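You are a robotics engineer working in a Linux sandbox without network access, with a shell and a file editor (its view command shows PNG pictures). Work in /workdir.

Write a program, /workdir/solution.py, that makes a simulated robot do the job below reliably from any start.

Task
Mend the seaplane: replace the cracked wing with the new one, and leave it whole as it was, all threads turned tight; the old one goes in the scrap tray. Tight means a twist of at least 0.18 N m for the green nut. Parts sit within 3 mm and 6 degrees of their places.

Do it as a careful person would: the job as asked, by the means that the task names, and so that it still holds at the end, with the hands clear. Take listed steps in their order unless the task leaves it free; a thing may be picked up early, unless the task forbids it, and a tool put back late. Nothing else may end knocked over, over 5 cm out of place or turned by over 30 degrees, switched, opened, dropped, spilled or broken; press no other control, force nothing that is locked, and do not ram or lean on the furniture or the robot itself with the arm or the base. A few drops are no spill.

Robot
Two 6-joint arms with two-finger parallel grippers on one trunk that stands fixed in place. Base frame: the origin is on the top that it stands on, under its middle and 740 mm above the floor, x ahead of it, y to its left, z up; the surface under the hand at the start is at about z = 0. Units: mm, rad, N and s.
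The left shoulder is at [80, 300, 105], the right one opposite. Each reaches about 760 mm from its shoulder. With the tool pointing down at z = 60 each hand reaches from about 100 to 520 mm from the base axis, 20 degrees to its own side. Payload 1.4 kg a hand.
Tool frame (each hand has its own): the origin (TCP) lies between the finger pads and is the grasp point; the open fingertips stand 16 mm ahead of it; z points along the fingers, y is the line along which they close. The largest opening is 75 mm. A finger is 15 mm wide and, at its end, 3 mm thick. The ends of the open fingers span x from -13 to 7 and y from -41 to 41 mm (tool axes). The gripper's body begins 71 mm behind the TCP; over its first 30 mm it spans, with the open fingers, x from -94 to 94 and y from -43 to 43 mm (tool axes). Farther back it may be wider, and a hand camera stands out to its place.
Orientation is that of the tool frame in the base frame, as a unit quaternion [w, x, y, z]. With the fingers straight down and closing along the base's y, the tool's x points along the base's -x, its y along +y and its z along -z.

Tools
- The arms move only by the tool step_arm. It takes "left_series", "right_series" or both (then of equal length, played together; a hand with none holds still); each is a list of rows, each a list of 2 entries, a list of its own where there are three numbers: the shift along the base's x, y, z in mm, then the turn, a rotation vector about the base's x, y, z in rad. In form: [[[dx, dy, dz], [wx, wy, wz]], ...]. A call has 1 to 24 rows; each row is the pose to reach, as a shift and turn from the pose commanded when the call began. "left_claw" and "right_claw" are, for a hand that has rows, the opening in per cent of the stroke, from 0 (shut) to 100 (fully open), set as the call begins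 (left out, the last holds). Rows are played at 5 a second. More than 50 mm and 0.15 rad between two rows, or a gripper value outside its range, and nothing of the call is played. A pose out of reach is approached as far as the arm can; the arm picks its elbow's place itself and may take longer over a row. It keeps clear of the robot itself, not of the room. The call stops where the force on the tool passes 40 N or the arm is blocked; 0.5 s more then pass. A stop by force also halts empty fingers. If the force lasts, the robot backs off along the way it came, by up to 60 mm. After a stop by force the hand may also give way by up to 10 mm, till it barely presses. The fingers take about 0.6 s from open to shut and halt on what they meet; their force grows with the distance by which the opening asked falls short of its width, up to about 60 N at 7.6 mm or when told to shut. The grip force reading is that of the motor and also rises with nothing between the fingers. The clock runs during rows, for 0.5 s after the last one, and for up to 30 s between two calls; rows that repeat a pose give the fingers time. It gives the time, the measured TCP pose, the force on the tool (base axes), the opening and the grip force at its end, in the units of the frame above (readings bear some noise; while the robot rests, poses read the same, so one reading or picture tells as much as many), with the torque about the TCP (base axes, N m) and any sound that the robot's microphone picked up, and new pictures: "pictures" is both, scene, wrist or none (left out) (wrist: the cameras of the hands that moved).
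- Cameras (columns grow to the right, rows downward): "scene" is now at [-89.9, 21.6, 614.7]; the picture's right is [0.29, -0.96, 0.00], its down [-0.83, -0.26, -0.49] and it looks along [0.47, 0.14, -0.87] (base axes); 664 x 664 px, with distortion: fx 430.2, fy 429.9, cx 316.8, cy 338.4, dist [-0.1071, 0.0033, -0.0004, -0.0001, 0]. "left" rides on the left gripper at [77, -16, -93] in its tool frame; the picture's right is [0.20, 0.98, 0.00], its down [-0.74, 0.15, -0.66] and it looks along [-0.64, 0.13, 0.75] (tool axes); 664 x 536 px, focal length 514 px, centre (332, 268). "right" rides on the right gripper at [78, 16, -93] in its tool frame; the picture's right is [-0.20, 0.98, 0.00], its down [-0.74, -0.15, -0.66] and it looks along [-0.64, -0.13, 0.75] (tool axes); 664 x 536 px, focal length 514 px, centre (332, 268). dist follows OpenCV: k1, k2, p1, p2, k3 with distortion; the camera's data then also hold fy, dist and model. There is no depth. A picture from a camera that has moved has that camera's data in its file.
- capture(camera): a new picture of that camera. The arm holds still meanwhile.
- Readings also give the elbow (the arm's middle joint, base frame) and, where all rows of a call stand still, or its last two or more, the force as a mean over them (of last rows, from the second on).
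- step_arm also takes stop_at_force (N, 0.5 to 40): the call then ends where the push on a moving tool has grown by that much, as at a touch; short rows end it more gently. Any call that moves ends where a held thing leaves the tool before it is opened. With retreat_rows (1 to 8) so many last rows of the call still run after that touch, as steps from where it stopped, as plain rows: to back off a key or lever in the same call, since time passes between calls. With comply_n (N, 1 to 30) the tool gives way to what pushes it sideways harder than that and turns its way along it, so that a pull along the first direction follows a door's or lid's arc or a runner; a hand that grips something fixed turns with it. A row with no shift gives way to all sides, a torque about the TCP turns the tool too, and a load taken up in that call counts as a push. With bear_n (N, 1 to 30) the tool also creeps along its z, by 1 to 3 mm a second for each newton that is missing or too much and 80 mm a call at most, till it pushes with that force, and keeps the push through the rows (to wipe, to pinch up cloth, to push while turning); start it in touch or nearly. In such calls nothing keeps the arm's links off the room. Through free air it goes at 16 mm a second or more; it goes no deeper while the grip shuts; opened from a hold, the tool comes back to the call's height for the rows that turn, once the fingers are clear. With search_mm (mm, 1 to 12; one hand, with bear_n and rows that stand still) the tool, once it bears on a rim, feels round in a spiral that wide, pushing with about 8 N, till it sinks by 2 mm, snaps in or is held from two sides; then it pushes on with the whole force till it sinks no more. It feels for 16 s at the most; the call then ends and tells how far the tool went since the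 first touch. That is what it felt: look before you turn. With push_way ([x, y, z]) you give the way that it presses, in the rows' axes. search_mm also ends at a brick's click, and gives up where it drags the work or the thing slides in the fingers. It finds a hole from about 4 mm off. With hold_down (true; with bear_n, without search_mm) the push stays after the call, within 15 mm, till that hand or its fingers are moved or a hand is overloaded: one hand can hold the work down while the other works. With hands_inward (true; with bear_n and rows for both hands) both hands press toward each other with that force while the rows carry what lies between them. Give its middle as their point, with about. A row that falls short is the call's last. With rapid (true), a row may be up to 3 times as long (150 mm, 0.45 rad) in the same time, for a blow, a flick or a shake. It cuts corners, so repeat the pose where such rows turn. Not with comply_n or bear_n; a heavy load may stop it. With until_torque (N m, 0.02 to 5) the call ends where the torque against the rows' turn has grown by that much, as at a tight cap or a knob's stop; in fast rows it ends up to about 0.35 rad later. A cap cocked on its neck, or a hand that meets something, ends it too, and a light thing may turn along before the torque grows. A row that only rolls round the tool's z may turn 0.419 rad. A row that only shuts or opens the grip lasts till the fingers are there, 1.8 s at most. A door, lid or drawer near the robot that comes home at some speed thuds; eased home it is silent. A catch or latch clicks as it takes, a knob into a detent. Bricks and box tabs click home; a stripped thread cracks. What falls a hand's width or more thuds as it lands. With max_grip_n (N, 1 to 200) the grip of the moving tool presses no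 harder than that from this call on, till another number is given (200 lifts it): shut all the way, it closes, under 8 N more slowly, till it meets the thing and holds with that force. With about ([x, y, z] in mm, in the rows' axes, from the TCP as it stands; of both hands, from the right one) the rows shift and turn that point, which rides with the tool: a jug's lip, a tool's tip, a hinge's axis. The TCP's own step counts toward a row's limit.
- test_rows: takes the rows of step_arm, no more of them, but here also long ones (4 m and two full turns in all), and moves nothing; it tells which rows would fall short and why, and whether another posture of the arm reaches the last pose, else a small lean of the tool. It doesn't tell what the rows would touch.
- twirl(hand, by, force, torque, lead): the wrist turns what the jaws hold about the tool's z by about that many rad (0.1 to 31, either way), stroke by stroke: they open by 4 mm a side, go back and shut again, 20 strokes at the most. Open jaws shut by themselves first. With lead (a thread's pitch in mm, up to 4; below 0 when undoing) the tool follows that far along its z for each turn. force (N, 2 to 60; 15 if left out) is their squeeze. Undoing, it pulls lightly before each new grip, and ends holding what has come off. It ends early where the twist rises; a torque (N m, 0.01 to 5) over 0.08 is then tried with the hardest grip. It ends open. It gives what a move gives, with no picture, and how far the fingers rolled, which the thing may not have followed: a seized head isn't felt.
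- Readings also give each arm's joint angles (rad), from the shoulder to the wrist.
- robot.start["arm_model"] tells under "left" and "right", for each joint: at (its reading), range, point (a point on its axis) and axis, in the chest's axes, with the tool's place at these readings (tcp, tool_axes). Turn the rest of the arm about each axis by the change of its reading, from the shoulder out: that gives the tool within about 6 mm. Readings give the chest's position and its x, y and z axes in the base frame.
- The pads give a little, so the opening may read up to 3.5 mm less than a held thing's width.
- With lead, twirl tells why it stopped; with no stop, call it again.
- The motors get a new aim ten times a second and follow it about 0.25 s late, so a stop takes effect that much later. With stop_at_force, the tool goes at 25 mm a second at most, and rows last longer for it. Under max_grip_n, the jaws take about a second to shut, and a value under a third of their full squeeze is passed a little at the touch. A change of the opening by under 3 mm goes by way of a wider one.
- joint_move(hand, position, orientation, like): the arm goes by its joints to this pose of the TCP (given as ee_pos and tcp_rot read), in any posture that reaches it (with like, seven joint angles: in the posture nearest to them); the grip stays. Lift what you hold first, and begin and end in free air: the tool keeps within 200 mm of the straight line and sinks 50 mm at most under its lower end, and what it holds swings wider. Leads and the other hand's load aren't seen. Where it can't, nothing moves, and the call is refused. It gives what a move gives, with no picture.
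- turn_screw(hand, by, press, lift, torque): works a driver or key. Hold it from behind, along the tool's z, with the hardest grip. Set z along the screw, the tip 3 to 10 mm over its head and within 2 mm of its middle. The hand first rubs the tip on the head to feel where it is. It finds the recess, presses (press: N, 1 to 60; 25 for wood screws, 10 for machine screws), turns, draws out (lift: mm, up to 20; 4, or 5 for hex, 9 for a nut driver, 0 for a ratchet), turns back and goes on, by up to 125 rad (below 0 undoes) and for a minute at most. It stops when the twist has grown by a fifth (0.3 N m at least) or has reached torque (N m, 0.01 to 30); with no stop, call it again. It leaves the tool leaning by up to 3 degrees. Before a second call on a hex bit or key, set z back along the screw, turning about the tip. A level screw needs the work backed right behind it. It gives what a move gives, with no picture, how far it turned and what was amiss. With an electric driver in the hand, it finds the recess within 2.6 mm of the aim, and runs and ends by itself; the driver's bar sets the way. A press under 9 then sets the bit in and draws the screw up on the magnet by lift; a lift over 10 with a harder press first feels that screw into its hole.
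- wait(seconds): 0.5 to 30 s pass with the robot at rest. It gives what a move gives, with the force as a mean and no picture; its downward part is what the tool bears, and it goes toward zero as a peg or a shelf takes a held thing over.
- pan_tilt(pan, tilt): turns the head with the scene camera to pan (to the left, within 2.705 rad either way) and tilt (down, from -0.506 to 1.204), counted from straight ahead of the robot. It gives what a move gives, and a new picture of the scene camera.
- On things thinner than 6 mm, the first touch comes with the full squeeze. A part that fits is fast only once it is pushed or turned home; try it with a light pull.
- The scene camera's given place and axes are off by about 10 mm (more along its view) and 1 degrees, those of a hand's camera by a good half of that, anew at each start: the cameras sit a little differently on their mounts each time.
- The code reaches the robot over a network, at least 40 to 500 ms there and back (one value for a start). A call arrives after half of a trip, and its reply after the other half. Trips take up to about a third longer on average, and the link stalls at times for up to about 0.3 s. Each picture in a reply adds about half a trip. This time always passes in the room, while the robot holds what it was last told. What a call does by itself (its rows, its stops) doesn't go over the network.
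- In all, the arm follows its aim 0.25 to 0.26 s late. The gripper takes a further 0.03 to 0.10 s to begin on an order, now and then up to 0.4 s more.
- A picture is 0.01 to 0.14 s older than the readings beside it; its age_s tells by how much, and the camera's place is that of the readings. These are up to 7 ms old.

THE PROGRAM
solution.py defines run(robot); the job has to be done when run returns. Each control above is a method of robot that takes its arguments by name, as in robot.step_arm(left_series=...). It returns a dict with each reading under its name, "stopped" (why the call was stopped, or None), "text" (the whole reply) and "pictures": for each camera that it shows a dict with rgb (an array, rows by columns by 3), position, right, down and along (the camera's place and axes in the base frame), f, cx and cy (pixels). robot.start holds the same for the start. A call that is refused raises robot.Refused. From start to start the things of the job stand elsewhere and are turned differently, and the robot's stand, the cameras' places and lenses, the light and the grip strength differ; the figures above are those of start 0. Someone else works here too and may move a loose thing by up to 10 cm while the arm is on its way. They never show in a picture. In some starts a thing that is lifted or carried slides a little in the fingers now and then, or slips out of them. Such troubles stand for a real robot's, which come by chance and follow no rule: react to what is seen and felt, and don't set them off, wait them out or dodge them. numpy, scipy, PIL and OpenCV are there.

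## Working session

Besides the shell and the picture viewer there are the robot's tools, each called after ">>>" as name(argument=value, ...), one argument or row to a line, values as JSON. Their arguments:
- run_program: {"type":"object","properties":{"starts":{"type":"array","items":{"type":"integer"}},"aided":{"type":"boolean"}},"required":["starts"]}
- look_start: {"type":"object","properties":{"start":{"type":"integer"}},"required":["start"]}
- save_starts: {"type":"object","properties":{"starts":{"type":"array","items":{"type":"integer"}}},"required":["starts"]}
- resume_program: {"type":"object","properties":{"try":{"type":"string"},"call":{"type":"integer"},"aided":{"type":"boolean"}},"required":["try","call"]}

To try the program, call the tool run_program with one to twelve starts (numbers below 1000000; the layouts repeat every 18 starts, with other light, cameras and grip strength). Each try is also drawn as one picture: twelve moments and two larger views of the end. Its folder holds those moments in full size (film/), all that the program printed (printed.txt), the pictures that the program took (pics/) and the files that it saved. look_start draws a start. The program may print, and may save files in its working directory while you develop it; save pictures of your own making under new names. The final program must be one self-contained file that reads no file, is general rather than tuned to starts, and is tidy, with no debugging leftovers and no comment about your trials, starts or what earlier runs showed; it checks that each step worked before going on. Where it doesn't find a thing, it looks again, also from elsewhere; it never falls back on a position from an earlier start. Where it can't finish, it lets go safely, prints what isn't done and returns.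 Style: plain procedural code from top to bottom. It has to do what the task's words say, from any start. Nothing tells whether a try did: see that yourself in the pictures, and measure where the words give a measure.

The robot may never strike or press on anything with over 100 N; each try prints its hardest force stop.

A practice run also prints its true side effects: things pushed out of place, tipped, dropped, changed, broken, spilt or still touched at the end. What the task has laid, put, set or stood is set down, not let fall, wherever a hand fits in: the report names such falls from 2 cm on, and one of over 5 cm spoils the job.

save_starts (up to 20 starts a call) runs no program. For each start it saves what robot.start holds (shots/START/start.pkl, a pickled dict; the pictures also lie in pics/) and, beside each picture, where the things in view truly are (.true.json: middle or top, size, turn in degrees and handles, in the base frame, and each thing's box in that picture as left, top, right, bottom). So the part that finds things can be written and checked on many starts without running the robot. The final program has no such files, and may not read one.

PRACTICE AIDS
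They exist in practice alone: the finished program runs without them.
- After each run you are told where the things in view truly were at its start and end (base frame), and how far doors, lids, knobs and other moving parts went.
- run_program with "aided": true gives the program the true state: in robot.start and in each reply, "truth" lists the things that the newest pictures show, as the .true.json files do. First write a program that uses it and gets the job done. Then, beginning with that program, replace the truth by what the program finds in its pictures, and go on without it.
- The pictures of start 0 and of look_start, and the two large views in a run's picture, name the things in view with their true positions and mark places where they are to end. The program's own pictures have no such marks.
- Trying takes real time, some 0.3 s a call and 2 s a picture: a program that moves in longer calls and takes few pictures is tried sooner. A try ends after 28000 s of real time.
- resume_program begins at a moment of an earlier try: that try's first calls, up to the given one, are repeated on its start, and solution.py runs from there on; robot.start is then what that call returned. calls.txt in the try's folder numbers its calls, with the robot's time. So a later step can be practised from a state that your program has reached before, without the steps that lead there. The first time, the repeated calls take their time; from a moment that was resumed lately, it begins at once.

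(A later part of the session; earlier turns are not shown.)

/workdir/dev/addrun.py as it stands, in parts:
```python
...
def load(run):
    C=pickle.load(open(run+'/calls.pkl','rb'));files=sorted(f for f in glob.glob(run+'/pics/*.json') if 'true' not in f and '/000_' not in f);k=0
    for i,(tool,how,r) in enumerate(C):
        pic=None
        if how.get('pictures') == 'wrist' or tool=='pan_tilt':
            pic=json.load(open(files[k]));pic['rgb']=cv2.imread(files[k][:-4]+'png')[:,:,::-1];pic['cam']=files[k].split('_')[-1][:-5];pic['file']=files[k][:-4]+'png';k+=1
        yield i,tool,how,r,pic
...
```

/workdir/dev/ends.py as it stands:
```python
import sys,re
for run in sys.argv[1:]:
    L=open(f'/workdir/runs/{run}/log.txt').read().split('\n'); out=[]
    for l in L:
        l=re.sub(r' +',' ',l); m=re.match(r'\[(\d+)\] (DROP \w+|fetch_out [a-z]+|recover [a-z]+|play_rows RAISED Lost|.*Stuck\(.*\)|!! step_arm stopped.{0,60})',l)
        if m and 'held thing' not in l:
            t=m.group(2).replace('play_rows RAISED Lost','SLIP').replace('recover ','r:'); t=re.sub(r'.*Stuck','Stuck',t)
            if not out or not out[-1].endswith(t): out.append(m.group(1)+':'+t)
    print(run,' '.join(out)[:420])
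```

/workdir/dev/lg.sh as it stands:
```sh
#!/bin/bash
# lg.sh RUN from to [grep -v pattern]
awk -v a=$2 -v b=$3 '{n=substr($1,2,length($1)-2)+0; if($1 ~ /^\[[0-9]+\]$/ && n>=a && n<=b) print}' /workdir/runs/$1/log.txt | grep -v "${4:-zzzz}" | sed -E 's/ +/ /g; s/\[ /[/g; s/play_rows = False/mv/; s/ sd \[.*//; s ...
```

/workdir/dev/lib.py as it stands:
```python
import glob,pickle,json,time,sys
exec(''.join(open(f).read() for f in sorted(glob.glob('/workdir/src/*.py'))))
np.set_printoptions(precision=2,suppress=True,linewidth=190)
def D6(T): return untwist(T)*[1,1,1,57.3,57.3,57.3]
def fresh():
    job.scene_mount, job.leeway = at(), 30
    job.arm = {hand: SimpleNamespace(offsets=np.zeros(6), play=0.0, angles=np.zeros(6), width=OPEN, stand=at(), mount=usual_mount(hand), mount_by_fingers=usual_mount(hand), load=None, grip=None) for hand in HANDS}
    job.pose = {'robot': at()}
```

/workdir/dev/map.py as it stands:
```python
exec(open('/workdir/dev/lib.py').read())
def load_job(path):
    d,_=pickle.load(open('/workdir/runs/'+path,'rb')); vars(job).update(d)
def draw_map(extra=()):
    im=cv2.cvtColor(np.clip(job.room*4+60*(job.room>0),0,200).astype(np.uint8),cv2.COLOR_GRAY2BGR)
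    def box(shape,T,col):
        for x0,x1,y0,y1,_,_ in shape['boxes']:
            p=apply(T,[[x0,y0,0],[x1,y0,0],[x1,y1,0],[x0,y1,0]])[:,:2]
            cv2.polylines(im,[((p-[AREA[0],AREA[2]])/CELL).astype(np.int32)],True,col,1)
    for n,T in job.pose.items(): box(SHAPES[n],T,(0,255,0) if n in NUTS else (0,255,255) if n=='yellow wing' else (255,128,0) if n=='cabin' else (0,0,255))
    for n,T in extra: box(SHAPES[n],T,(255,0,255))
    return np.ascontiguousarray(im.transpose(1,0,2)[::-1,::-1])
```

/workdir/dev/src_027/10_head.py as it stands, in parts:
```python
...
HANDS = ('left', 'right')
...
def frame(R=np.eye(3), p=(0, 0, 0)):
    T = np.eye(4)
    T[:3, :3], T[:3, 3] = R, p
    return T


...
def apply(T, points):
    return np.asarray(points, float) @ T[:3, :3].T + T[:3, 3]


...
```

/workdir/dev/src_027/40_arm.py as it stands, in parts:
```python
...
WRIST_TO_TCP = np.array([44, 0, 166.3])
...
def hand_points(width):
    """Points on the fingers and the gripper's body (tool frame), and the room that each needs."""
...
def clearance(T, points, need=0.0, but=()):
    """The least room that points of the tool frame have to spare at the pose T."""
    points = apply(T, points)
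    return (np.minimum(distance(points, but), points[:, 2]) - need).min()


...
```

```bash
cd /workdir; cat dev/story.sh; python3 dev/ends.py 028_start83 028_start86 028_start88 028_start89 028_start93 028_start94 028_start96 | cut -c1-260
```

```text
#!/bin/bash
# story.sh RUN from to [name-filter]
grep -E "TRUTH|=====|RAISED|DROP|choose_|room_for|locate|recover|lay_down |fetch_out|!!|sight_part|close_on" /workdir/runs/$1/log.txt | awk -F'[][]' -v a=$2 -v b=$3 '$2>=a && $2<=b' | sed -E 's/ +/ /g; s/\[ /[/g' | grep -v -E "(take|take_for|grasp|line_up|slide_on|put_aside|start_thread|lay_down|unscrew|fetch_out|recover) RAISED" | grep -v -E "${4:-zzzz}" | uniq | cut -c1-${W:-150}
028_start83 257:DROP yellow 259:r:yellow 280:fetch_out yellow 291:r:yellow 326:fetch_out yellow 331:r:yellow 371:DROP cabin 373:r:cabin 394:DROP cracked 396:r:cracked 416:Stuck('the left hand has no free way')
028_start86 128:DROP first 130:r:first 335:DROP cracked 337:r:cracked 450:fetch_out first 461:r:first 467:fetch_out first 476:Stuck('the first nut is out of reach') 476:r:first 482:fetch_out first 491:Stuck('the first nut is out of reach')
028_start88 346:r:cabin 362:DROP cabin 364:r:cabin 370:fetch_out cabin 375:r:cabin 433:Stuck('the cabin could not be gripped') 433:r:cabin 464:fetch_out cabin 470:r:cabin 477:fetch_out cabin 482:r:cabin 540:Stuck('the cabin could not be gripped')
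028_start89 284:DROP cabin 286:r:cabin 342:DROP new 344:r:new 385:DROP cabin 387:r:cabin 399:fetch_out cabin 420:SLIP 420:r:cabin 484:DROP yellow 486:r:yellow 558:fetch_out yellow 571:r:yellow 583:fetch_out yellow 596:r:yellow 608:fetch_out yellow 623:Stuck('t
028_start93 270:DROP yellow 272:r:yellow 389:DROP cabin 391:r:cabin 398:fetch_out cabin 453:Stuck('the cabin does not come free') 453:r:cabin 459:fetch_out cabin 592:DROP first 594:r:first 750:DROP second 752:r:second 792:Stuck('the left arm is blocked')
028_start94 263:DROP yellow 265:r:yellow 339:DROP new 341:r:new 359:Stuck('the right hand has no free way')
028_start96 354:DROP cabin 356:r:cabin 396:Stuck('the cabin is out of reach') 396:r:cabin 424:Stuck('the cabin is out of reach')
```

```bash
cd /workdir && W=170 dev/story.sh 028_start83 394 431; grep -A14 Traceback runs/028_start83/log.txt | grep -E "line|Stuck" | cut -c1-120; echo; W=170 dev/story.sh 028_start94 339 374;  grep -A22 Traceback runs/028_start94/log.txt | grep -E "line|Stuck" | cut -c1-120
```

```text
[394] DROP cracked wing at [-64.2 7.5 163. 51.1 8.4]
[396] recover cracked wing
[401] TRUTH {'cracked wi': [(152, 102, 74, -51, 13)]}
[402] TRUTH {'cracked wi': [(152, 103, 74, -51, 13)]}
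[405] locate cracked wing ([148. 103.1 163. -46.5 8.4])
[409] sight_part = True 
[409] choose_grip = (left,[55. -4.1 15.6 180. 0. ]) 
[409] choose_grip = (left,[58.3 -4.1 16.3 180. 12. ]) 
[410] sight_part = True 
[411] sight_part = True 
[414] close_on = True l [186.6 64.9 97.4 127.3 13.9] F[1.7 -0.7 -0.4] Mz -0.01 w47.2
[416] lay_down left [362.5 -165. 9. 2. 0. ]
[417] TRUTH {'cracked wi': [(157, 103, 115, -52, 12)]}
[417] choose_spot = [470. 80. 5. 90. 0.] 
[417] lay_down left [470. 80. 5. 90. 0.] [0. 0. 0. 0. 0.]
[419] TRUTH {'green nut': [(381, 189, 8, -61, 0)], 'cracked wi': [(468, 74, 42, 88, 2)]}
[427] TRUTH {'cracked wi': [(470, 68, 5, 89, 0)]}
[427] sight_part = True 
  File "solution.py", line 2253, in run
  File "solution.py", line 1824, in scrap
  File "solution.py", line 1738, in keep_trying
  File "solution.py", line 1819, in attempt
  File "solution.py", line 2227, in g

[339] DROP new wing at [-119.1 92.8 152. 104.2 6.3]
[340] !! step_arm None | heard: thud
[341] recover new wing
[345] TRUTH {'new wing': [(329, 6, 5, -17, 0)]}
[345] locate new wing ([321.2 38.1 152. -2.1 6.3])
[347] sight_part = True 
[347] choose_grip = (right,[85. 0.1 13.5 180. 0. ]) 
[347] choose_grip = None 
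[347] choose_grip = (right,[85. 0.1 13.5 180. 0. ]) 
[350] sight_part = True 
[351] sight_part = True 
[356] close_on = True r [400. -14. 17.6 163.5 0.6] F[2.4 0.3 0.6] Mz 0.00 w47.6
[359] TRUTH {'new wing': [(330, 7, 48, -17, 1)]}
[359] choose_spot = [470. -520. 5. -150. 0.] 
[359] lay_down right [470. -520. 5. -150. 0.] [0. 0. 0. 0. 0.]
[360] choose_spot = [470. -520. 5. -150. 0.] 
[360] lay_down right [470. -520. 5. -150. 0.] [0. 0. 0. 0. 0.]
  File "solution.py", line 2253, in run
  File "solution.py", line 1845, in put_on
  File "solution.py", line 1738, in keep_trying
  File "solution.py", line 1838, in attempt
  File "solution.py", line 2227, in g
  File "solution.py", line 1794, in take_for
  File "solution.py", line 2227, in g
```

```bash
cd /workdir && W=170 dev/story.sh 028_start86 445 495; echo; W=170 dev/story.sh 028_start96 354 428
```

```text
[450] TRUTH {'yellow win': [(267, 61, 123, -45, 0)]}
[450] ===== 10 screw_on first nut sim 946.4 real 988
[450] choose_grip = None 
[450] fetch_out first nut
[450] choose_grip = (left,[0. 0.1 11.5 150. 0. ]) 
[450] choose_grip = None 
[450] choose_grip = (right,[-0. 0. 11.5 -150. 0. ]) 
[450] choose_grip = (left,[-3.3 -0. 14.3 180. 12. ]) 
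[450] room_for = [237.3 59.1 0. -45.6 0. ] 
[450] choose_grip = (left,[-3.3 -0. 14.3 180. 12. ]) 
[454] close_on = True l [265.4 59.6 138.2 134.2 12.4] F[-0.6 1. 0.1] Mz -0.05 w47.3
[459] TRUTH {'seaplane b': [(277, 82, 70, -45, 0)], 'new wing': [(253, 59, 77, -45, 0)], 'cabin bloc': [(254, 59, 100, -45, 0)], 'yellow win': [(253, 59, 123, -45, 0)]}
[459] choose_grip = (left,[8.2 -4.6 11.7 150. 36. ]) 
[461] sight_part = False 
[461] look_at RAISED Lost('first nut')
[461] recover first nut
[465] locate first nut ([402.4 3.3 9. 93.5 0.1])
[467] sight_part = True 
[467] choose_grip = None 
[467] fetch_out first nut
[467] choose_grip = (left,[0. 0. 11.5 150. 0. ]) 
[467] choose_grip = None 
[467] choose_grip = (left,[0. 0. 11.5 150. 0. ]) 
[467] choose_grip = (left,[-3.3 0. 14.3 180. 12. ]) 
[467] room_for = [238.7 82.8 -0. -45.5 0. ] 
[467] choose_grip = (left,[-3.3 0. 14.3 180. 12. ]) 
[471] close_on = True l [252.3 58.8 136.4 134.8 12.2] F[0.3 -0.4 -0.3] Mz -0.01 w47.3
[476] TRUTH {'seaplane b': [(270, 92, 70, -46, 0)], 'new wing': [(246, 70, 77, -46, 0)], 'cabin bloc': [(247, 69, 100, -46, 0)], 'yellow win': [(247, 69, 123, -45, 0)]}
[476] choose_grip = None 
[476] recover first nut
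[480] locate first nut ([403.6 2.2 9.3 93.8 0.1])
[482] sight_part = True 
[482] choose_grip = None 
[482] fetch_out first nut
[482] choose_grip = (left,[0. 0. 11.5 150. 0. ]) 
[482] choose_grip = None 
[482] choose_grip = (left,[1.5 -0.8 12. 150. 6. ]) 
[482] choose_grip = (left,[2.9 -1.6 12.3 150. 12. ]) 
[482] choose_grip = (left,[-3.3 0. 14.3 180. 12. ]) 
[482] room_for = [246.8 97.2 -0. -46.3 0. ] 
[482] choose_grip = (left,[-3.3 0. 14.3 180. 12. ]) 
[486] close_on = True l [246.2 68.6 137.1 134.1 12.2] F[0.3 0.3 0.4] Mz 0.03 w47.2
[491] TRUTH {'seaplane b': [(271, 106, 70, -46, 0)], 'new wing': [(247, 83, 77, -46, 0)], 'cabin bloc': [(248, 83, 100, -46, 0)], 'yellow win': [(248, 83, 123, -46, 0)]}
[491] choose_grip = None 

[354] DROP cabin at [-59.6 -66.6 133.7 28.8 8.5]
[356] recover cabin
[360] TRUTH {'seaplane b': [(258, 17, 70, -79, 0)], 'new wing': [(226, 11, 77, -80, 0)], 'cabin bloc': [(153, 66, 48, -62, 44)]}
[360] locate cabin ([147.9 57.3 133.7 -50.1 8.5])
[362] sight_part = True 
[362] choose_grip = (left,[-12. -0.8 13.9 180. 0. ]) 
[362] choose_grip = (left,[-13.7 -0.8 14.4 180. 6. ]) 
[363] sight_part = True 
[364] sight_part = True 
[365] choose_grip = None 
[365] choose_grip = (left,[30. -2.9 15. 180. 0. ]) 
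[366] sight_part = True 
[367] sight_part = True 
[372] close_on = True l [158.2 55.1 77.5 118.4 38.7] F[0.4 0.4 1.1] Mz -0.02 w41.6
[377] choose_grip = (left,[28.3 -2.9 15.5 180. 6. ]) 
[378] TRUTH {'seaplane b': [(262, 17, 70, -80, 0)], 'new wing': [(230, 11, 77, -81, 0)], 'cabin bloc': [(154, 72, 37, -64, 23)]}
[378] sight_part = False 
[378] look_at RAISED Lost('cabin')
[378] recover cabin
[382] locate cabin ([149.6 66.8 49.6 -61.2 39.5])
[384] sight_part = True 
[384] choose_grip = (left,[-31.7 -1.2 14.6 180. 6. ]) 
[385] sight_part = True 
[386] sight_part = True 
[391] close_on = True l [137.5 105.3 38.6 116.8 28.5] F[0.4 0.7 2.6] Mz -0.02 w41.6
[396] !! step_arm None | left hand out of reach, approached as far as the arm can: row 1 (row 1: the arm would meet the robot's body; short by 6.0 mm and 0.0 rad)
[396] choose_grip = None 
[396] recover cabin
[400] TRUTH {'seaplane b': [(264, 17, 70, -81, 0)], 'new wing': [(231, 11, 77, -83, 0)], 'cabin bloc': [(157, 82, 34, -61, 20)]}
[400] locate cabin ([152.3 73. 37.2 -64. 22.7])
[402] sight_part = True 
[402] choose_grip = (left,[-30. -1.3 14.2 180. 0. ]) 
[402] choose_grip = (left,[-31.7 -1.3 14.6 180. 6. ]) 
[403] sight_part = True 
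[404] sight_part = True 
[409] close_on = True l [139. 115.4 34.2 119.8 25. ] F[0.6 -0.8 0.8] Mz 0.01 w41.5
[413] !! step_arm None | left hand out of reach, approached as far as the arm can: row 2 (row 2: the arm would meet the robot's body; short by 3.0 mm and 0.017 rad)
[415] !! step_arm None | left hand out of reach, approached as far as the arm can: row 1 (row 1: the arm would meet the robot's body; short by 10.0 mm and 0.0 rad)
[415] choose_grip = None 
[415] choose_grip = (left,[-30. -1.5 14.2 180. 0. ]) 
[416] TRUTH {'seaplane b': [(266, 17, 70, -83, 0)], 'new wing': [(233, 13, 77, -85, 0)], 'cabin bloc': [(160, 91, 32, -59, 17)]}
[416] sight_part = True 
[417] sight_part = True 
[424] choose_grip = None 
```

```bash
cd /workdir && W=150 dev/story.sh 028_start88 335 470 "choose_grip = \(|sight_part = True"; echo; W=150 dev/story.sh 028_start93 750 807 "sight_part = True"
```

```text
[344] TRUTH {'new wing': [(308, 108, 77, 60, 0)]}
[344] ===== 8 put_on cabin sim 725.0 real 756
[346] TRUTH {'cabin bloc': [(219, -251, 18, -177, 0)]}
[346] sight_part = False 
[346] look_at RAISED Lost('cabin')
[346] recover cabin
[350] TRUTH {'cabin bloc': [(208, -253, 18, -177, 0)]}
[350] locate cabin ([290.2 -241.3 17.1 179.7 0.3])
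[352] sight_part = False 
[353] choose_grip = None 
[359] close_on = True r [200. -255.4 33.7 -176.8 18.2] F[0.5 1.2 0. ] Mz -0.01 w41.6
[362] DROP cabin at [154.4 -10.8 138.9 -87.9 16. ]
[364] recover cabin
[368] TRUTH {'new wing': [(309, 109, 77, 60, 0)], 'cabin bloc': [(217, -46, 18, -178, 180)], 'cracked wi': [(307, -119, 9, -179, 0)], 'scrap tray': [(
[368] locate cabin ([214. -23.5 138.9 151.3 16. ])
[370] fetch_out cabin
[370] room_for = None 
[375] recover cabin
[380] TRUTH {'cabin bloc': [(214, -44, 18, -179, 180)]}
[380] locate cabin ([177.3 -24.8 16.5 -178.7 0.3])
[382] choose_grip = None 
[387] close_on = False r [193.8 -51. 29.1 0.4 0.5] F[-0.1 -1.2 1.9] Mz -0.12 w44.3
[394] TRUTH {'cracked wi': [(307, -117, 9, -179, 0)], 'scrap tray': [(305, -119, 14, -89, 0)]}
[399] close_on = False l [193.8 -48.4 32.1 -0.6 0.7] F[-0.1 0.4 0.6] Mz 0.03 w44.7
[405] TRUTH {'cabin bloc': [(214, -43, 18, -180, 180)], 'cracked wi': [(307, -116, 9, -180, 0)], 'scrap tray': [(305, -119, 14, -90, 0)]}
[411] close_on = False r [200.1 -48.6 31. 179.3 22.9] F[-1.4 -1.3 2.6] Mz -0.02 w44.7
[415] TRUTH {'seaplane b': [(339, 95, 70, -121, 0)], 'new wing': [(310, 112, 83, 59, 7)], 'cabin bloc': [(214, -42, 18, -180, 180)], 'scrap tray': [(3
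[418] close_on = False r [172.4 -46.8 29.8 178.7 11.5] F[0.5 -0.5 1.2] Mz 0.10 w44.7
[430] close_on = False l [173.1 -43.5 34.6 179.1 12.2] F[-0.4 1.4 -0.5] Mz -0.05 w44.6
[433] recover cabin
[438] TRUTH {'cabin bloc': [(214, -39, 18, 179, 180)], 'cracked wi': [(307, -115, 9, 180, 0)], 'scrap tray': [(305, -116, 14, -91, 0)]}
[438] locate cabin ([206.2 -44.2 18.8 178.7 0.2])
[441] look_at RAISED Lost('cabin')
[441] recover cabin
[445] locate cabin ([208.3 -42.3 14.6 178.3 1.2])
[448] look_at RAISED Lost('cabin')
[448] recover cabin
[452] locate cabin ([208.6 -42.3 14.1 178.2 1.8])
[455] look_at RAISED Lost('cabin')
[455] recover cabin
[459] locate cabin ([208.1 -42.3 15. 178.3 0.9])
[461] sight_part = False 
[462] sight_part = False 
[464] fetch_out cabin
[464] room_for = None 
[470] recover cabin

[750] DROP second nut at [-73. -65.7 163.9 -55.3 26.3]
[751] !! step_arm None | heard: thud
[752] recover second nut
[757] TRUTH {'green nut': [(301, 62, 137, 62, 180), (84, 80, 13, -78, 90)]}
[757] locate second nut ([225.2 83. 163.9 -130.2 26.3])
[759] choose_grip = (left,[12.5 -15.1 -0.9 -139.4 90. ]) 
[764] close_on = True l [80.3 77.4 31.4 108.9 7.3] F[-0.1 0.1 -0.6] Mz 0.01 w15.4
[767] TRUTH {'green nut': [(86, 79, 56, 90, 90)]}
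[767] choose_spot = [230. 400. 8. -30. 0.] 
[767] lay_down left [230. 400. 8. -30. 0.] [0. 0. 6.4 5. 35. ]
[769] TRUTH {'green nut': [(233, 397, 58, -88, 145)]}
[777] TRUTH {'green nut': [(236, 396, 8, -87, 180)]}
[777] choose_grip = (left,[0. -0. 11.5 -150. 0. ]) 
[777] choose_turner = (right,0.28) 
[777] choose_grip = None 
[777] choose_grip = (left,[0. -0. 11.5 -150. 0. ]) 
[782] close_on = True l [234.1 398.1 19.6 -177.7 0.1] F[-1.1 0.5 0.7] Mz -0.03 w25.9
[785] TRUTH {'green nut': [(301, 62, 137, 62, 180), (238, 396, 53, -88, 179)]}
[785] choose_spot = [110. -140. 8. 150. 0.] 
[785] lay_down left [110. -140. 8. 150. 0.] [0. 0. 0. 0. 0.]
[787] !! step_arm None | left hand out of reach, approached as far as the arm can: row 18 (row 18: the arm would meet the other arm; short by 14.0 mm 
[789] !! step_arm None | left hand out of reach, approached as far as the arm can: row 4 (row 4: the arm would meet the other arm; short by 9.0 mm and
[789] TRUTH {'green nut': [(301, 62, 137, 62, 180), (115, -199, 194, 89, 157)]}
[791] !! step_arm None | left hand out of reach, approached as far as the arm can: row 3 (row 3: the arm would meet the other arm; short by 19.0 mm an
[791] TRUTH {'green nut': [(301, 62, 137, 62, 180), (116, -206, 199, 92, 155)]}
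[793] TRUTH {'green nut': [(122, -185, 228, 94, 155)]}
[793] choose_spot = [450. 200. 8. -90. 0.] 
[793] lay_down left [450. 200. 8. -90. 0.] [0. 0. 0. 0. 0.]
[794] !! step_arm None | left hand out of reach, approached as far as the arm can: row 1 (row 1: the arm would meet the other arm; short by 6.0 mm and
[797] TRUTH {'green nut': [(456, 185, 73, -151, 173)]}
[803] TRUTH {'green nut': [(449, 199, 8, -145, 180)]}
```

```bash
cd /workdir && W=150 dev/story.sh 028_start89 484 654 "sight_part = True"
```

```text
[484] DROP yellow wing at [-4.6 52.2 155.8 5.7 4.6]
[486] recover yellow wing
[491] TRUTH {'new wing': [(217, 29, 77, -108, 180)], 'cabin bloc': [(217, 30, 100, -109, 180)], 'yellow win': [(274, 26, 77, -111, 0)]}
[495] locate yellow wing ([257. 15.1 155.8 -104.1 4.6])
[499] choose_grip = (right,[18. -1.4 14.2 -0. 0. ]) 
[499] choose_grip = (right,[21.3 -1.4 15. -0. 12. ]) 
[502] look_at RAISED Lost('yellow wing')
[502] recover yellow wing
[507] locate yellow wing ([277.3 144.4 41. -116.5 6.8])
[509] choose_grip = (left,[-56.7 -29.4 -0. -6. 90. ]) 
[510] sight_part = False 
[510] look_at RAISED Lost('yellow wing')
[510] recover yellow wing
[514] locate yellow wing ([316.6 -2.4 24.2 -111.7 90. ])
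[516] sight_part = False 
[517] sight_part = False 
[519] choose_grip = (left,[-56.7 -29.4 0. -6. 90. ]) 
[521] look_at RAISED Lost('yellow wing')
[521] recover yellow wing
[525] locate yellow wing ([277.9 72.1 68.4 -112.3 8.8])
[527] choose_grip = (left,[-55. -28.9 0. 0. 90. ]) 
[528] sight_part = False 
[528] look_at RAISED Lost('yellow wing')
[528] recover yellow wing
[532] locate yellow wing ([310.4 7.8 25.7 -112.1 90. ])
[534] choose_grip = (left,[-18. -30.3 2.8 0. 90. ]) 
[535] sight_part = False 
[535] look_at RAISED Lost('yellow wing')
[535] recover yellow wing
[539] locate yellow wing ([305.4 14.4 26.2 -111.6 82. ])
[541] choose_grip = (left,[-55. -30.3 2.8 0. 90. ]) 
[542] sight_part = False 
[542] look_at RAISED Lost('yellow wing')
[542] recover yellow wing
[546] locate yellow wing ([306.4 14.1 26.1 -111.6 81.9])
[548] choose_grip = (left,[-55. -30.4 2.9 0. 90. ]) 
[549] look_at RAISED Lost('yellow wing')
[549] recover yellow wing
[553] TRUTH {'yellow win': [(274, 26, 77, -109, 0)]}
[553] locate yellow wing ([286.8 91.9 70.7 -111.3 3. ])
[555] sight_part = False 
[556] sight_part = False 
[558] choose_grip = None 
[558] fetch_out yellow wing
[558] choose_grip = (left,[-1.7 0. 14. 180. 6. ]) 
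[558] choose_grip = None 
[558] choose_grip = (left,[-55. 0. 13.5 180. 0. ]) 
[558] choose_grip = (right,[55. 0. 13.5 -0. 0. ]) 
[558] choose_grip = (left,[-4.9 0. 14.4 180. 18. ]) 
[558] room_for = [206.7 59. 0. -109.8 0. ] 
[558] choose_grip = (left,[-4.9 0. 14.4 180. 18. ]) 
[563] close_on = True l [207.4 33.3 113.8 70.3 17.8] F[-0.5 0.2 0.5] Mz 0.01 w41.5
[568] TRUTH {'seaplane b': [(250, 36, 70, -111, 0)], 'new wing': [(219, 48, 77, -110, 180)], 'cabin bloc': [(219, 48, 100, -110, 180)], 'yellow win': 
[568] choose_grip = (right,[58.3 0. 14.3 -0. 12. ]) 
[571] look_at RAISED Lost('yellow wing')
[571] recover yellow wing
[579] locate yellow wing ([264.5 42.4 76.7 -110.5 0.1])
[583] choose_grip = None 
[583] fetch_out yellow wing
[583] choose_grip = (left,[-1.7 -0.1 14. -0. 6. ]) 
[583] choose_grip = None 
[583] choose_grip = (left,[-55. -0.1 13.5 180. 0. ]) 
[583] choose_grip = (right,[56.7 -0.1 14. -0. 6. ]) 
[583] choose_grip = (left,[-4.9 -0. 14.4 -0. 18. ]) 
[583] room_for = [209. 77.6 -0. -111. 0. ] 
[583] choose_grip = (left,[-4.9 -0. 14.4 -0. 18. ]) 
[588] close_on = True l [210.5 53.4 116.4 -110.6 17.9] F[-0.6 0.7 0.1] Mz 0.00 w41.4
[593] TRUTH {'seaplane b': [(251, 58, 70, -112, 0)], 'new wing': [(220, 70, 77, -111, 180)], 'cabin bloc': [(220, 70, 100, -112, 180)], 'yellow win': 
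[593] choose_grip = (right,[56.7 -0.1 14. -0. 6. ]) 
[596] look_at RAISED Lost('yellow wing')
[596] recover yellow wing
[604] locate yellow wing ([264.6 62.2 76.9 -112.7 0.1])
[608] choose_grip = None 
[608] fetch_out yellow wing
[608] choose_grip = (left,[-0. -0.1 13.6 -0. 0. ]) 
[608] choose_grip = None 
[608] choose_grip = (left,[-55. -0.1 13.6 180. 0. ]) 
[608] choose_grip = (left,[53.3 -0.1 14.1 180. 6. ]) 
[608] choose_grip = (left,[-6.5 -0. 14.4 180. 24. ]) 
[608] room_for = [209.7 99.9 -0. -112.5 0. ] 
[608] choose_grip = (left,[-6.5 -0. 14.4 180. 24. ]) 
[614] close_on = True l [210.9 75. 113.3 67.8 24. ] F[-0.4 0.7 0. ] Mz 0.00 w41.6
[619] TRUTH {'seaplane b': [(251, 74, 70, -113, 0)], 'new wing': [(220, 86, 77, -113, 180)], 'cabin bloc': [(220, 87, 100, -114, 180)], 'yellow win': 
[619] choose_grip = (right,[56.7 -0.1 14.1 -0. 6. ]) 
[623] choose_grip = None 
[623] recover yellow wing
[632] locate yellow wing ([266. 76.3 77. -114.3 0.1])
[636] choose_grip = None 
[636] fetch_out yellow wing
[636] choose_grip = (left,[-0. -0.1 13.6 -0. 0. ]) 
[636] choose_grip = None 
[636] choose_grip = (left,[-55. -0.1 13.6 180. 0. ]) 
[636] choose_grip = (left,[53.3 -0.1 14. 180. 6. ]) 
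[636] choose_grip = (left,[-6.5 -0. 14.4 180. 24. ]) 
[636] room_for = [210.3 116.8 -0. -113.8 0. ] 
[636] choose_grip = (left,[-6.5 -0. 14.4 180. 24. ]) 
[643] close_on = True l [212.6 91.9 114.1 66.3 23.7] F[-1.5 0.6 0.1] Mz -0.01 w41.5
[648] TRUTH {'seaplane b': [(252, 92, 70, -114, 0)], 'new wing': [(222, 105, 77, -114, 180)], 'cabin bloc': [(222, 105, 100, -114, 180)], 'yellow win'
[648] choose_grip = (left,[55. -0.1 13.6 180. 0. ]) 
[649] look_at RAISED Lost('yellow wing')
```

```bash
cd /workdir && W=200 dev/lg.sh 028_start88 370 376 "fit#"; W=200 dev/lg.sh 028_start88 411 419 "fit#"; W=200 dev/lg.sh 028_start88 464 470 "fit#";  W=200 dev/lg.sh 028_start88 477 482 "fit#"
```

```text
[370] mv n21 r [181.9 -78.2 121.1 -119.3 12.2] F[0.2 -0.4 0.4] Mz 0.01 w74.9 err[1. 1.9 0.3 0.6] spare 26
[370] sight_part = True 
[370] fetch_out cabin
[370] room_for = None 
[370] drag_out cabin
[370] choose_grip = (right,[0. 0.1 13.5 180. 0. ]) 
[371] mv n3 r [181.2 -78.6 119.8 -118.9 11.8] F[-0.9 0.5 -0.4] Mz 0.02 w0.0 err[-0.8 -0.4 -1.3 0.5] spare 26
[372] mv n11 r [208.5 -51.1 77. -60. 0.2] F[-0.3 -1.2 -0.3] Mz -0.02 w0.0 err[0.6 -0.5 1.5 0.2] spare 25
[373] mv n6 r [208.1 -50.3 51.2 -59.9 0.2] F[0.3 0.3 3.4] Mz -0.01 w0.0 err[0.1 0.3 0.7 0.3] spare 30
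[374] mv n18 r [183.7 -31.9 50.8 -60.1 2.2] F[1.3 -1.5 3.1] Mz -0.01 w0.0 err[9.9 -4.3 10.6 2.8] spare 30
[375] mv n4 r [186.4 -33.2 80.3 -60.1 2.8] F[-0.3 -0.7 -1.2] Mz 0.01 w0.0 err[2.8 -1.2 -0.5 0.5] spare 22
[375] fetch_out RAISED Lost('cabin')
[375] recover cabin
[376] mv n3 r [186.4 -32.7 81.9 -60.2 2.5] F[-0.3 -0.2 -0.7] Mz -0.01 w58.8 err[0. 0.5 1.5 0.5] spare 22
[411] mv n3 r [200.1 -48.6 31. 179.3 22.9] F[-1.4 -1.3 2.6] Mz -0.02 w44.7 err[1. 2.2 -1.4 0.1] spare 45
[411] close_on = False r [200.1 -48.6 31. 179.3 22.9] F[-1.4 -1.3 2.6] Mz -0.02 w44.7
[412] mv n3 r [200.1 -48.6 30.2 179.3 23. ] F[-1.1 -1.3 1.9] Mz 0.00 w59.6 err[1. 2.2 -2.2 0.2] spare 45
[413] mv n5 r [201.1 -44.6 54.6 179.1 23.2] F[0.7 1.4 -0.7] Mz 0.00 w59.5 err[1.6 4.4 -2.1 0.6] spare 40
[414] mv n3 r [201.1 -43.9 78.9 179.2 23.3] F[1.8 2.5 -0.7] Mz -0.01 w59.5 err[0. 0.8 -0.2 0.2] spare 35
[414] choose_grip = (right,[33.3 0.2 14.4 -0. 12. ]) 
[415] TRUTH {'seaplane b': [(339, 95, 70, -121, 0)], 'new wing': [(310, 112, 83, 59, 7)], 'cabin bloc': [(214, -42, 18, -180, 180)], 'scrap tray': [(305, -118, 14, -90, 0)]}
[415] mv n4 r [173.5 -48. 81.5 179.2 11.2] F[-0.4 -0.9 0.3] Mz -0.02 w59.5 err[0.8 0.7 -0.2 0.4] spare 28
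[415] sight_part = True 
[415] look_at = 2.58 
[416] mv n4 r [171.9 -46.3 56.2 179.3 11.4] F[-0.2 0.5 0.7] Mz 0.03 w59.5 err[-0.3 0.3 -0.6 0.2] spare 34
[416] sight_part = True 
[416] look_at = 0.64 
[417] mv n7 r [172.2 -46.6 30.9 179.1 11.5] F[0.2 0.6 1. ] Mz -0.02 w59.5 err[-0.4 0.1 -0.4 0.1] spare 40
[418] mv n3 r [172.4 -46.8 29.8 178.7 11.5] F[0.5 -0.5 1.2] Mz 0.10 w44.7 err[0.2 -0.1 -1.1 0.5] spare 40
[418] close_on = False r [172.4 -46.8 29.8 178.7 11.5] F[0.5 -0.5 1.2] Mz 0.10 w44.7
[419] mv n3 r [172.3 -46.8 29.8 178.7 11.5] F[0.3 0.9 0.6] Mz 0.00 w58.6 err[0.2 -0.2 -1. 0.4] spare 40
[464] mv n30 r [182.6 -56.6 114.3 170.1 12. ] F[1.2 0.9 0.9] Mz 0.03 w74.4 err[-0.1 1.5 0.1 0.4] spare 29
[464] sight_part = True 
[464] fetch_out cabin
[464] room_for = None 
[464] drag_out cabin
[464] choose_grip = (right,[0. 0.3 13.6 180. 0. ]) 
[465] mv n3 r [182.2 -56.6 114.6 169.7 11.9] F[0.6 -0.2 0.3] Mz 0.01 w0.0 err[-0.4 0. 0.3 0.4] spare 29
[467] mv n28 r [208.1 -43.4 75.6 -60.1 0.3] F[0.6 0. 1.4] Mz 0.01 w0.0 err[1. 0.4 0.5 0.3] spare 24
[468] mv n6 r [207.5 -44.6 51.1 -60. 0.2] F[-0.6 -1.1 3.3] Mz 0.03 w0.0 err[0.4 -0.8 1. 0.2] spare 30
[469] mv n18 r [183.4 -26.3 51. -59.8 2.7] F[1.5 -2.3 2.4] Mz 0.01 w0.0 err[10.4 -5.5 11.5 3.2] spare 30
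[470] mv n4 r [184.6 -27.4 80.1 -59.7 3.1] F[0.1 0. -0.8] Mz -0.03 w0.0 err[1.3 -0.9 -0.9 0.5] spare 21
[470] fetch_out RAISED Lost('cabin')
[470] recover cabin
[477] mv n22 r [160.8 -50.7 114.3 -112.8 12.1] F[1.3 1.7 2.2] Mz 0.04 w75.0 err[-1.9 0.6 1.6 0.4] spare 28
[477] sight_part = True 
[477] fetch_out cabin
[477] room_for = None 
[477] drag_out cabin
[477] choose_grip = (right,[0. 0.2 13.6 180. 0. ]) 
[478] mv n3 r [160.1 -50.6 112.7 -112.6 12.1] F[0.5 0. -0.1] Mz 0.03 w0.1 err[-0.8 0.1 -1.5 0.3] spare 28
[479] mv n10 r [204.8 -42.1 76.8 -59.6 0.1] F[0. -2.1 -1.1] Mz -0.03 w0.1 err[0.7 -0.1 1.3 0.4] spare 24
[480] mv n6 r [203.8 -42.1 52.1 -59.7 0.1] F[0.1 0.5 1.6] Mz -0.01 w0.1 err[-0.3 -0.1 1.6 0.3] spare 30
[481] mv n18 r [180.9 -24.4 51.1 -60.4 2.3] F[0.5 -1.3 2.3] Mz 0.00 w0.1 err[10.7 -5.5 11.2 2.7] spare 30
[482] mv n4 r [183. -25.6 80.5 -60.4 2.9] F[0.5 -0.1 -0.7] Mz 0.00 w0.1 err[2.2 -1.1 -0.6 0.6] spare 21
[482] fetch_out RAISED Lost('cabin')
[482] recover cabin
```

```bash
cd /workdir && W=200 dev/lg.sh 028_start96 372 378 "fit#"; W=200 dev/lg.sh 028_start96 391 396 "fit#"; W=200 dev/lg.sh 028_start93 398 459 "fit#|choose_grip|sight_part" | tail -52
```

```text
[372] mv n3 l [158.2 55.1 77.5 118.4 38.7] F[0.4 0.4 1.1] Mz -0.02 w41.6 err[2.2 1.5 -2.2 1.2] spare 34
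[372] close_on = True l [158.2 55.1 77.5 118.4 38.7] F[0.4 0.4 1.1] Mz -0.02 w41.6
[372] lift_free left cabin 45.00
[373] mv n1 l [157.9 61.1 78.6 118.4 36.5] F[-0.5 0. -2.5] Mz 0.00 w41.6 err[-0.8 5.8 -7.8 2.2] spare 37
[374] mv n3 l [159.2 59.4 75.2 118.6 37.1] F[-1. 1.1 5.4] Mz -0.02 w41.6 err[0.4 4.1 -2.2 1.7] spare 35
[375] mv n2 l [159.8 59.5 75. 119. 36.8] F[1.1 -0.8 0.8] Mz -0.03 w41.6 err[0.6 0.1 -0.2 0.6] spare 35
[376] mv n3 l [157.7 57.9 76.3 119. 37.2] F[-0.6 0.1 1.7] Mz -0.02 w58.6 err[-1.5 -1.5 1.1 0.7] spare 35
[377] mv n4 l [158.1 62.1 110.8 118.6 35.9] F[0.1 0.6 -1.2] Mz 0.00 w58.6 err[0.4 4.1 -5.5 1.4] spare 44
[377] grasp cabin . 
[377] choose_grip = (left,[28.3 -2.9 15.5 180. 6. ]) 
[378] TRUTH {'seaplane b': [(262, 17, 70, -80, 0)], 'new wing': [(230, 11, 77, -81, 0)], 'cabin bloc': [(154, 72, 37, -64, 23)]}
[378] mv n3 l [160.5 59.1 128.1 120.7 44.8] F[-0.7 -0.2 0.7] Mz 0.02 w58.6 err[0.7 1.7 -0.9 0.7] spare 40
[378] sight_part = False 
[378] look_at RAISED Lost('cabin')
[378] grasp RAISED Lost('cabin')
[378] take RAISED Lost('cabin')
[378] take_for RAISED Lost('cabin')
[378] recover cabin
[391] mv n3 l [137.5 105.3 38.6 116.8 28.5] F[0.4 0.7 2.6] Mz -0.02 w41.6 err[0.7 2.9 -1.6 1.1] spare 28
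[391] close_on = True l [137.5 105.3 38.6 116.8 28.5] F[0.4 0.7 2.6] Mz -0.02 w41.6
[391] lift_free left cabin 45.00
[392] mv n1 l [137. 112.2 41.7 117.5 26.4] F[-0.9 -0.3 -3.2] Mz 0.02 w41.6 err[-0.6 6.8 -5.8 2.3] spare 30
[393] mv n3 l [137.3 111.6 38.2 117.5 26.9] F[-0.2 1.1 9.5] Mz 0.01 w41.6 err[-0.3 6.3 -0.4 1.9] spare 28
[394] mv n2 l [138.2 112.2 38.3 117.7 26.6] F[-0.5 0.7 2.2] Mz 0.00 w41.6 err[0.9 0.5 0.1 0.4] spare 28
[395] mv n3 l [137.8 112.2 38.2 117.8 26.6] F[-1.4 -1.4 0.3] Mz 0.01 w58.6 err[0.5 0.5 0. 0.4] spare 28
[396] !! step_arm None | left hand out of reach, approached as far as the arm can: row 1 (row 1: the arm would meet the robot's body; short by 6.0 mm and 0.0 rad)
[396] play_rows = True n4 l [136.7 115.4 39.6 117.9 25.9] F[0.1 -0.7 -0.6] Mz -0.03 w58.6 err[-1.1 3.1 -38.6 0.7] spare 37
[396] grasp cabin . 
[396] choose_grip = None 
[396] take cabin . 
[396] grasp cabin . 
[396] choose_grip = None 
[396] take_for RAISED Stuck('the cabin is out of reach')
[396] recover cabin
[453] take_for RAISED Stuck('the cabin does not come free')
[453] fetch_out RAISED Stuck('the cabin does not come free')
[453] recover cabin
[454] mv n3 r [284.9 -127.2 100.6 90.6 17. ] F[-0.5 0.4 0.1] Mz -0.03 w58.6 err[0.1 0. -0.1 0. ] spare 8
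[455] mv n4 r [285.2 -127.6 140. 90.6 17. ] F[0.3 0.1 -2.2] Mz 0.00 w58.6 err[0.4 -0.4 -0.6 0.1] spare 8
[455] refind_plane cabin
[456] mv n17 r [287. -463.4 189.5 144. 24.6] F[0.2 0.3 -2.1] Mz 0.00 w58.6 err[1. 0.1 1.1 0.4] spare 23
[457] fit#267 n2 r17 451=0.84 d [-0.7 0.6 0.1 -0. -0. -0.1]
[457] find_furniture = True 
[457] locate cabin ([284.8 -92. 42.9 -88.7 7. ])
[459] mv n17 r [261. -112.3 125.3 -137.1 11.9] F[0.6 -0.1 0.9] Mz 0.01 w74.6 err[0.5 2.2 -1.1 0.5] spare 24
[459] fit#268 n1 r90 109=0.74 d [-0.1 0.2 0.4 0.2 -0.3 -0.4]
[459] fit#269 n1 r22 110=0.74 d [-0.1 0.2 0.4 0.2 -0.3 -0.4]
[459] fit#270 n1 r22 110=0.74 d [-0.1 0.2 0.4 0.3 -0.3 -0.5]
[459] fit#271 n1 r22 27=0.22 d [-1.5 1.8 -1.1 -0.1 0.1 1.4]
[459] fit#272 n1 r22 31=0.23 d [-1.8 -2.6 -4.9 -16.5 3. -0.9]
[459] fit#273 n1 r22 25=0.25 d [-0. -0.2 -2.8 -0. 7.4 -0.1]
[459] fit#274 n1 r22 33=0.29 d [-0. -4.8 2.4 -9.2 0.9 -7.6]
[459] fit#275 n1 r22 17=0.16 d [-1.5 0.9 -1.1 0.2 -0.4 -0.3]
[459] fit#276 n1 r22 50=0.41 d [-0.1 9.6 -6.8 5.2 -11.5 -6.8]
[459] fit#277 n1 r22 45=0.33 d [-5.5 4.8 3.2 1.2 -0.4 -1.5]
[459] fit#278 n1 r22 69=0.51 d [-9.1 10.6 14.5 0.8 6.8 -5. ]
[459] fit#279 n1 r22 75=0.50 d [-3.4 3.4 1. 1.6 0.3 -7.7]
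[459] fit#280 n1 r22 110=0.74 d [-7.5 9.2 11.2 1.2 7.1 -11.2]
[459] fit#281 n1 r22 22=0.28 d [-0. -1.4 6.8 -12.9 0.1 0.3]
[459] fit#282 n1 r22 20=0.25 d [11.5 -7.1 -0.1 -10. -4.8 3.5]
[459] fit#283 n1 r22 24=0.22 d [-3.3 -0.4 -3.2 -0.1 -1.6 0. ]
[459] fit#284 n1 r22 43=0.38 d [-8. 12.7 -8.6 7.5 -5. -6. ]
[459] fit#285 n1 r22 34=0.23 d [-1.7 5.9 2.3 -0.4 0.2 1.4]
[459] fit#286 n1 r22 48=0.32 d [-6. 15.2 13.1 -10.1 -0.9 1.3]
[459] fit#287 n1 r22 7=0.09 d [2.1 0.4 -1.2 0. -1.9 0.1]
[459] fit#288 n1 r22 11=0.10 d [0.1 2.5 -3.8 16.2 -6.5 -5.2]
[459] fit#289 n1 r22 32=0.26 d [-2.3 -1.7 -2.1 0.1 0.8 -0.3]
[459] fit#290 n1 r22 37=0.31 d [-0.9 -2.8 0.5 -12.2 -3.4 -6.1]
[459] fit#291 n1 r22 9=0.09 d [-0.1 -1.7 -0.3 0.1 0. -2.4]
[459] fit#292 n1 r22 25=0.24 d [1.1 -1.5 -3.7 20.6 0.1 -7.5]
[459] fit#293 n1 r22 4=0.06 d [0.2 0.2 1.7 1. 0. 0. ]
[459] fit#294 n1 r22 2=0.03 d [0.9 0.7 2.8 -0.1 -4.6 -1.6]
[459] fit#295 n1 r22 11=0.07 d [-0.2 1.3 -7.2 -7.3 0.1 0.1]
[459] fit#296 n1 r22 12=0.11 d [3.8 3. -6.6 -8.9 3.3 -11.8]
[459] fit#297 n1 r22 9=0.07 d [0.7 -2.1 3. -3.7 -0. -0.1]
[459] fit#298 n1 r22 13=0.09 d [5.6 -4.8 -0.8 -1.7 2.7 -10.7]
[459] sight_part = True 
[459] fetch_out cabin
[459] choose_grip = (right,[-0. -0.2 13.6 -0. 0. ]) 
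[459] choose_grip = (right,[6.5 -0.2 14.4 -0. 24. ]) 
[459] choose_grip = (right,[6.5 -0.2 14.4 -0. 24. ]) 
[459] choose_grip = (right,[61.5 0. 14.4 180. 24. ]) 
[459] room_for = [328.2 22. -0. -68.8 0. ] 
[459] slide_plane [328.2 22. -0. -68.8 0. ]
[459] grasp new wing . 
[459] choose_grip = (right,[61.5 0. 14.4 180. 24. ]) 
```

```bash
cd /workdir && grep -h "would meet" runs/0[12]*/log.txt | sed -E 's/.*(would meet [a-z'"'"' ]*).*/\1/' | sort | uniq -c; grep -l "would meet" runs/0[12]*/log.txt; cat > dev/t29.py <<'EOF'
exec(open('/workdir/dev/map.py').read())
fresh()
pts,need=hand_points(60)
def info(run,ks=None):
    calls=pickle.load(open(f'/workdir/runs/{run}/calls.pkl','rb')); out=[]
    for k,(tool,how,r) in enumerate(calls):
        if tool!='step_arm': continue
        for h in HANDS:
            if h+'_series' in how:
                w,x,y,z=r[h+'_tcp_rot']; T=frame(Rotation.from_quat([x,y,z,w]).as_matrix(),r[h+'_ee_pos']); P=apply(T,pts)
                rad=np.hypot(P[:,0],P[:,1]); i=rad.argmin(); wr=apply(T,-WRIST_TO_TCP)
                out.append((rad[i],k+1,h,P[i].round(),pts[i].round(),round(clearance(T,pts[pts[:,2]<-20],need[pts[:,2]<-20])),wr.round(),'MEET' if 'would meet' in r['text'] else ''))
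    return out
for o in info('028_start96'):
    if o[1] in (372,373,377,378,385,391,392,396,404,409,410,413,415): print(o)
allm=[]
for run in sorted(glob.glob('/workdir/runs/02[35678]_*')):
    try: o=info(run.split('/')[-1])
    except FileNotFoundError: continue
    m=min(o,key=lambda t:t[0]); allm.append((m[0],run[-11:],m[1:]))
for m in sorted(allm,key=lambda t:t[0])[:14]: print(round(m[0]),*m[1:])
EOF
python3 dev/t29.py
```

```text
      7 would meet the other arm
      3 would meet the robot's body
runs/018_start15/log.txt
runs/028_start93/log.txt
runs/028_start96/log.txt
(np.float64(121.45431998565671), 372, 'left', array([100.,  68., 128.]), array([  6., -55., -55.]), 30, array([157., 123., 237.]), '')
(np.float64(124.05014079044246), 373, 'left', array([101.,  72., 130.]), array([  6., -55., -55.]), 27, array([158., 124., 240.]), '')
(np.float64(124.54538686045962), 377, 'left', array([101.,  73., 163.]), array([  6., -55., -55.]), 43, array([158., 123., 273.]), '')
(np.float64(126.84957923994143), 378, 'left', array([101.,  76., 175.]), array([  6., -55., -55.]), 32, array([153., 143., 279.]), '')
(np.float64(127.06116463522555), 385, 'left', array([110.,  63., 283.]), array([-100.,  -55., -160.]), 14, array([137., 133., 260.]), '')
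(np.float64(129.67376347727202), 391, 'left', array([106.,  74., 234.]), array([-100.,  -55., -160.]), -4, array([134., 143., 208.]), '')
(np.float64(130.63578217817908), 392, 'left', array([108.,  74., 236.]), array([-100.,  -55., -160.]), -6, array([134., 145., 212.]), '')
(np.float64(132.08098270767962), 396, 'left', array([108.,  75., 234.]), array([-100.,  -55., -160.]), -8, array([134., 146., 211.]), 'MEET')
(np.float64(136.34530466471048), 404, 'left', array([117.,  70., 258.]), array([-100.,  -55., -160.]), 5, array([141., 141., 235.]), '')
(np.float64(134.06206083244024), 409, 'left', array([113.,  72., 228.]), array([-100.,  -55., -160.]), -5, array([136., 144., 206.]), '')
(np.float64(132.22422841872466), 410, 'left', array([112.,  71., 231.]), array([-100.,  -55., -160.]), -6, array([134., 144., 211.]), '')
(np.float64(133.7664582558174), 413, 'left', array([114.,  71., 226.]), array([-100.,  -55., -160.]), -6, array([136., 144., 206.]), 'MEET')
(np.float64(133.76217772673502), 415, 'left', array([114.,  71., 225.]), array([-100.,  -55., -160.]), -6, array([136., 144., 206.]), 'MEET')
23 026_start84 (645, 'left', array([ 22.,   6., 301.]), array([  94.,  -55., -160.]), -23, array([168., -20., 318.]), '')
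33 025_start66 (238, 'left', array([ 30., -12., 335.]), array([  94.,   55., -160.]), -15, array([175.,  16., 351.]), '')
33 023_start10 (583, 'right', array([ 33.,  -2., 305.]), array([  94.,   55., -160.]), -12, array([179.,  18., 325.]), '')
33 027_start86 (292, 'right', array([ 32.,  -9., 161.]), array([  20.,   55., -160.]), -13, array([ 54.,  66., 194.]), '')
40 023_start11 (606, 'left', array([ 40.,   4., 309.]), array([  94.,  -55., -160.]), -5, array([187.,  26., 320.]), '')
46 025_start73 (594, 'left', array([ 46.,  -1., 335.]), array([  94.,   55., -160.]), 1, array([183.,  54., 356.]), '')
46 026_start82 (135, 'right', array([ 44.,  15., 313.]), array([-100.,   55., -160.]), -1, array([122.,  22., 322.]), '')
46 027_start91 (721, 'left', array([ 43.,  17., 334.]), array([  94.,   55., -160.]), -2, array([187.,  47., 356.]), '')
49 028_start93 (763, 'left', array([ 49.,  -2., 187.]), array([ -44.,  -55., -160.]), 2, array([102.,  12., 193.]), '')
50 028_start88 (531, 'right', array([ 46., -21., 196.]), array([  94.,    0., -160.]), 1, array([168., -34., 258.]), '')
51 027_start83 (238, 'left', array([ 51.,   9., 340.]), array([  94.,   55., -160.]), 6, array([189.,  62., 351.]), '')
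52 028_start83 (237, 'left', array([ 52.,  -0., 339.]), array([  94.,   55., -160.]), 7, array([186.,  64., 348.]), '')
54 028_start89 (430, 'left', array([ 33.,  42., 143.]), array([-94., -45., -71.]), -3, array([ 98.,  97., 223.]), '')
54 028_start92 (355, 'right', array([ 51., -17., 189.]), array([ -44.,   55., -160.]), 2, array([106., -15., 193.]), '')
```

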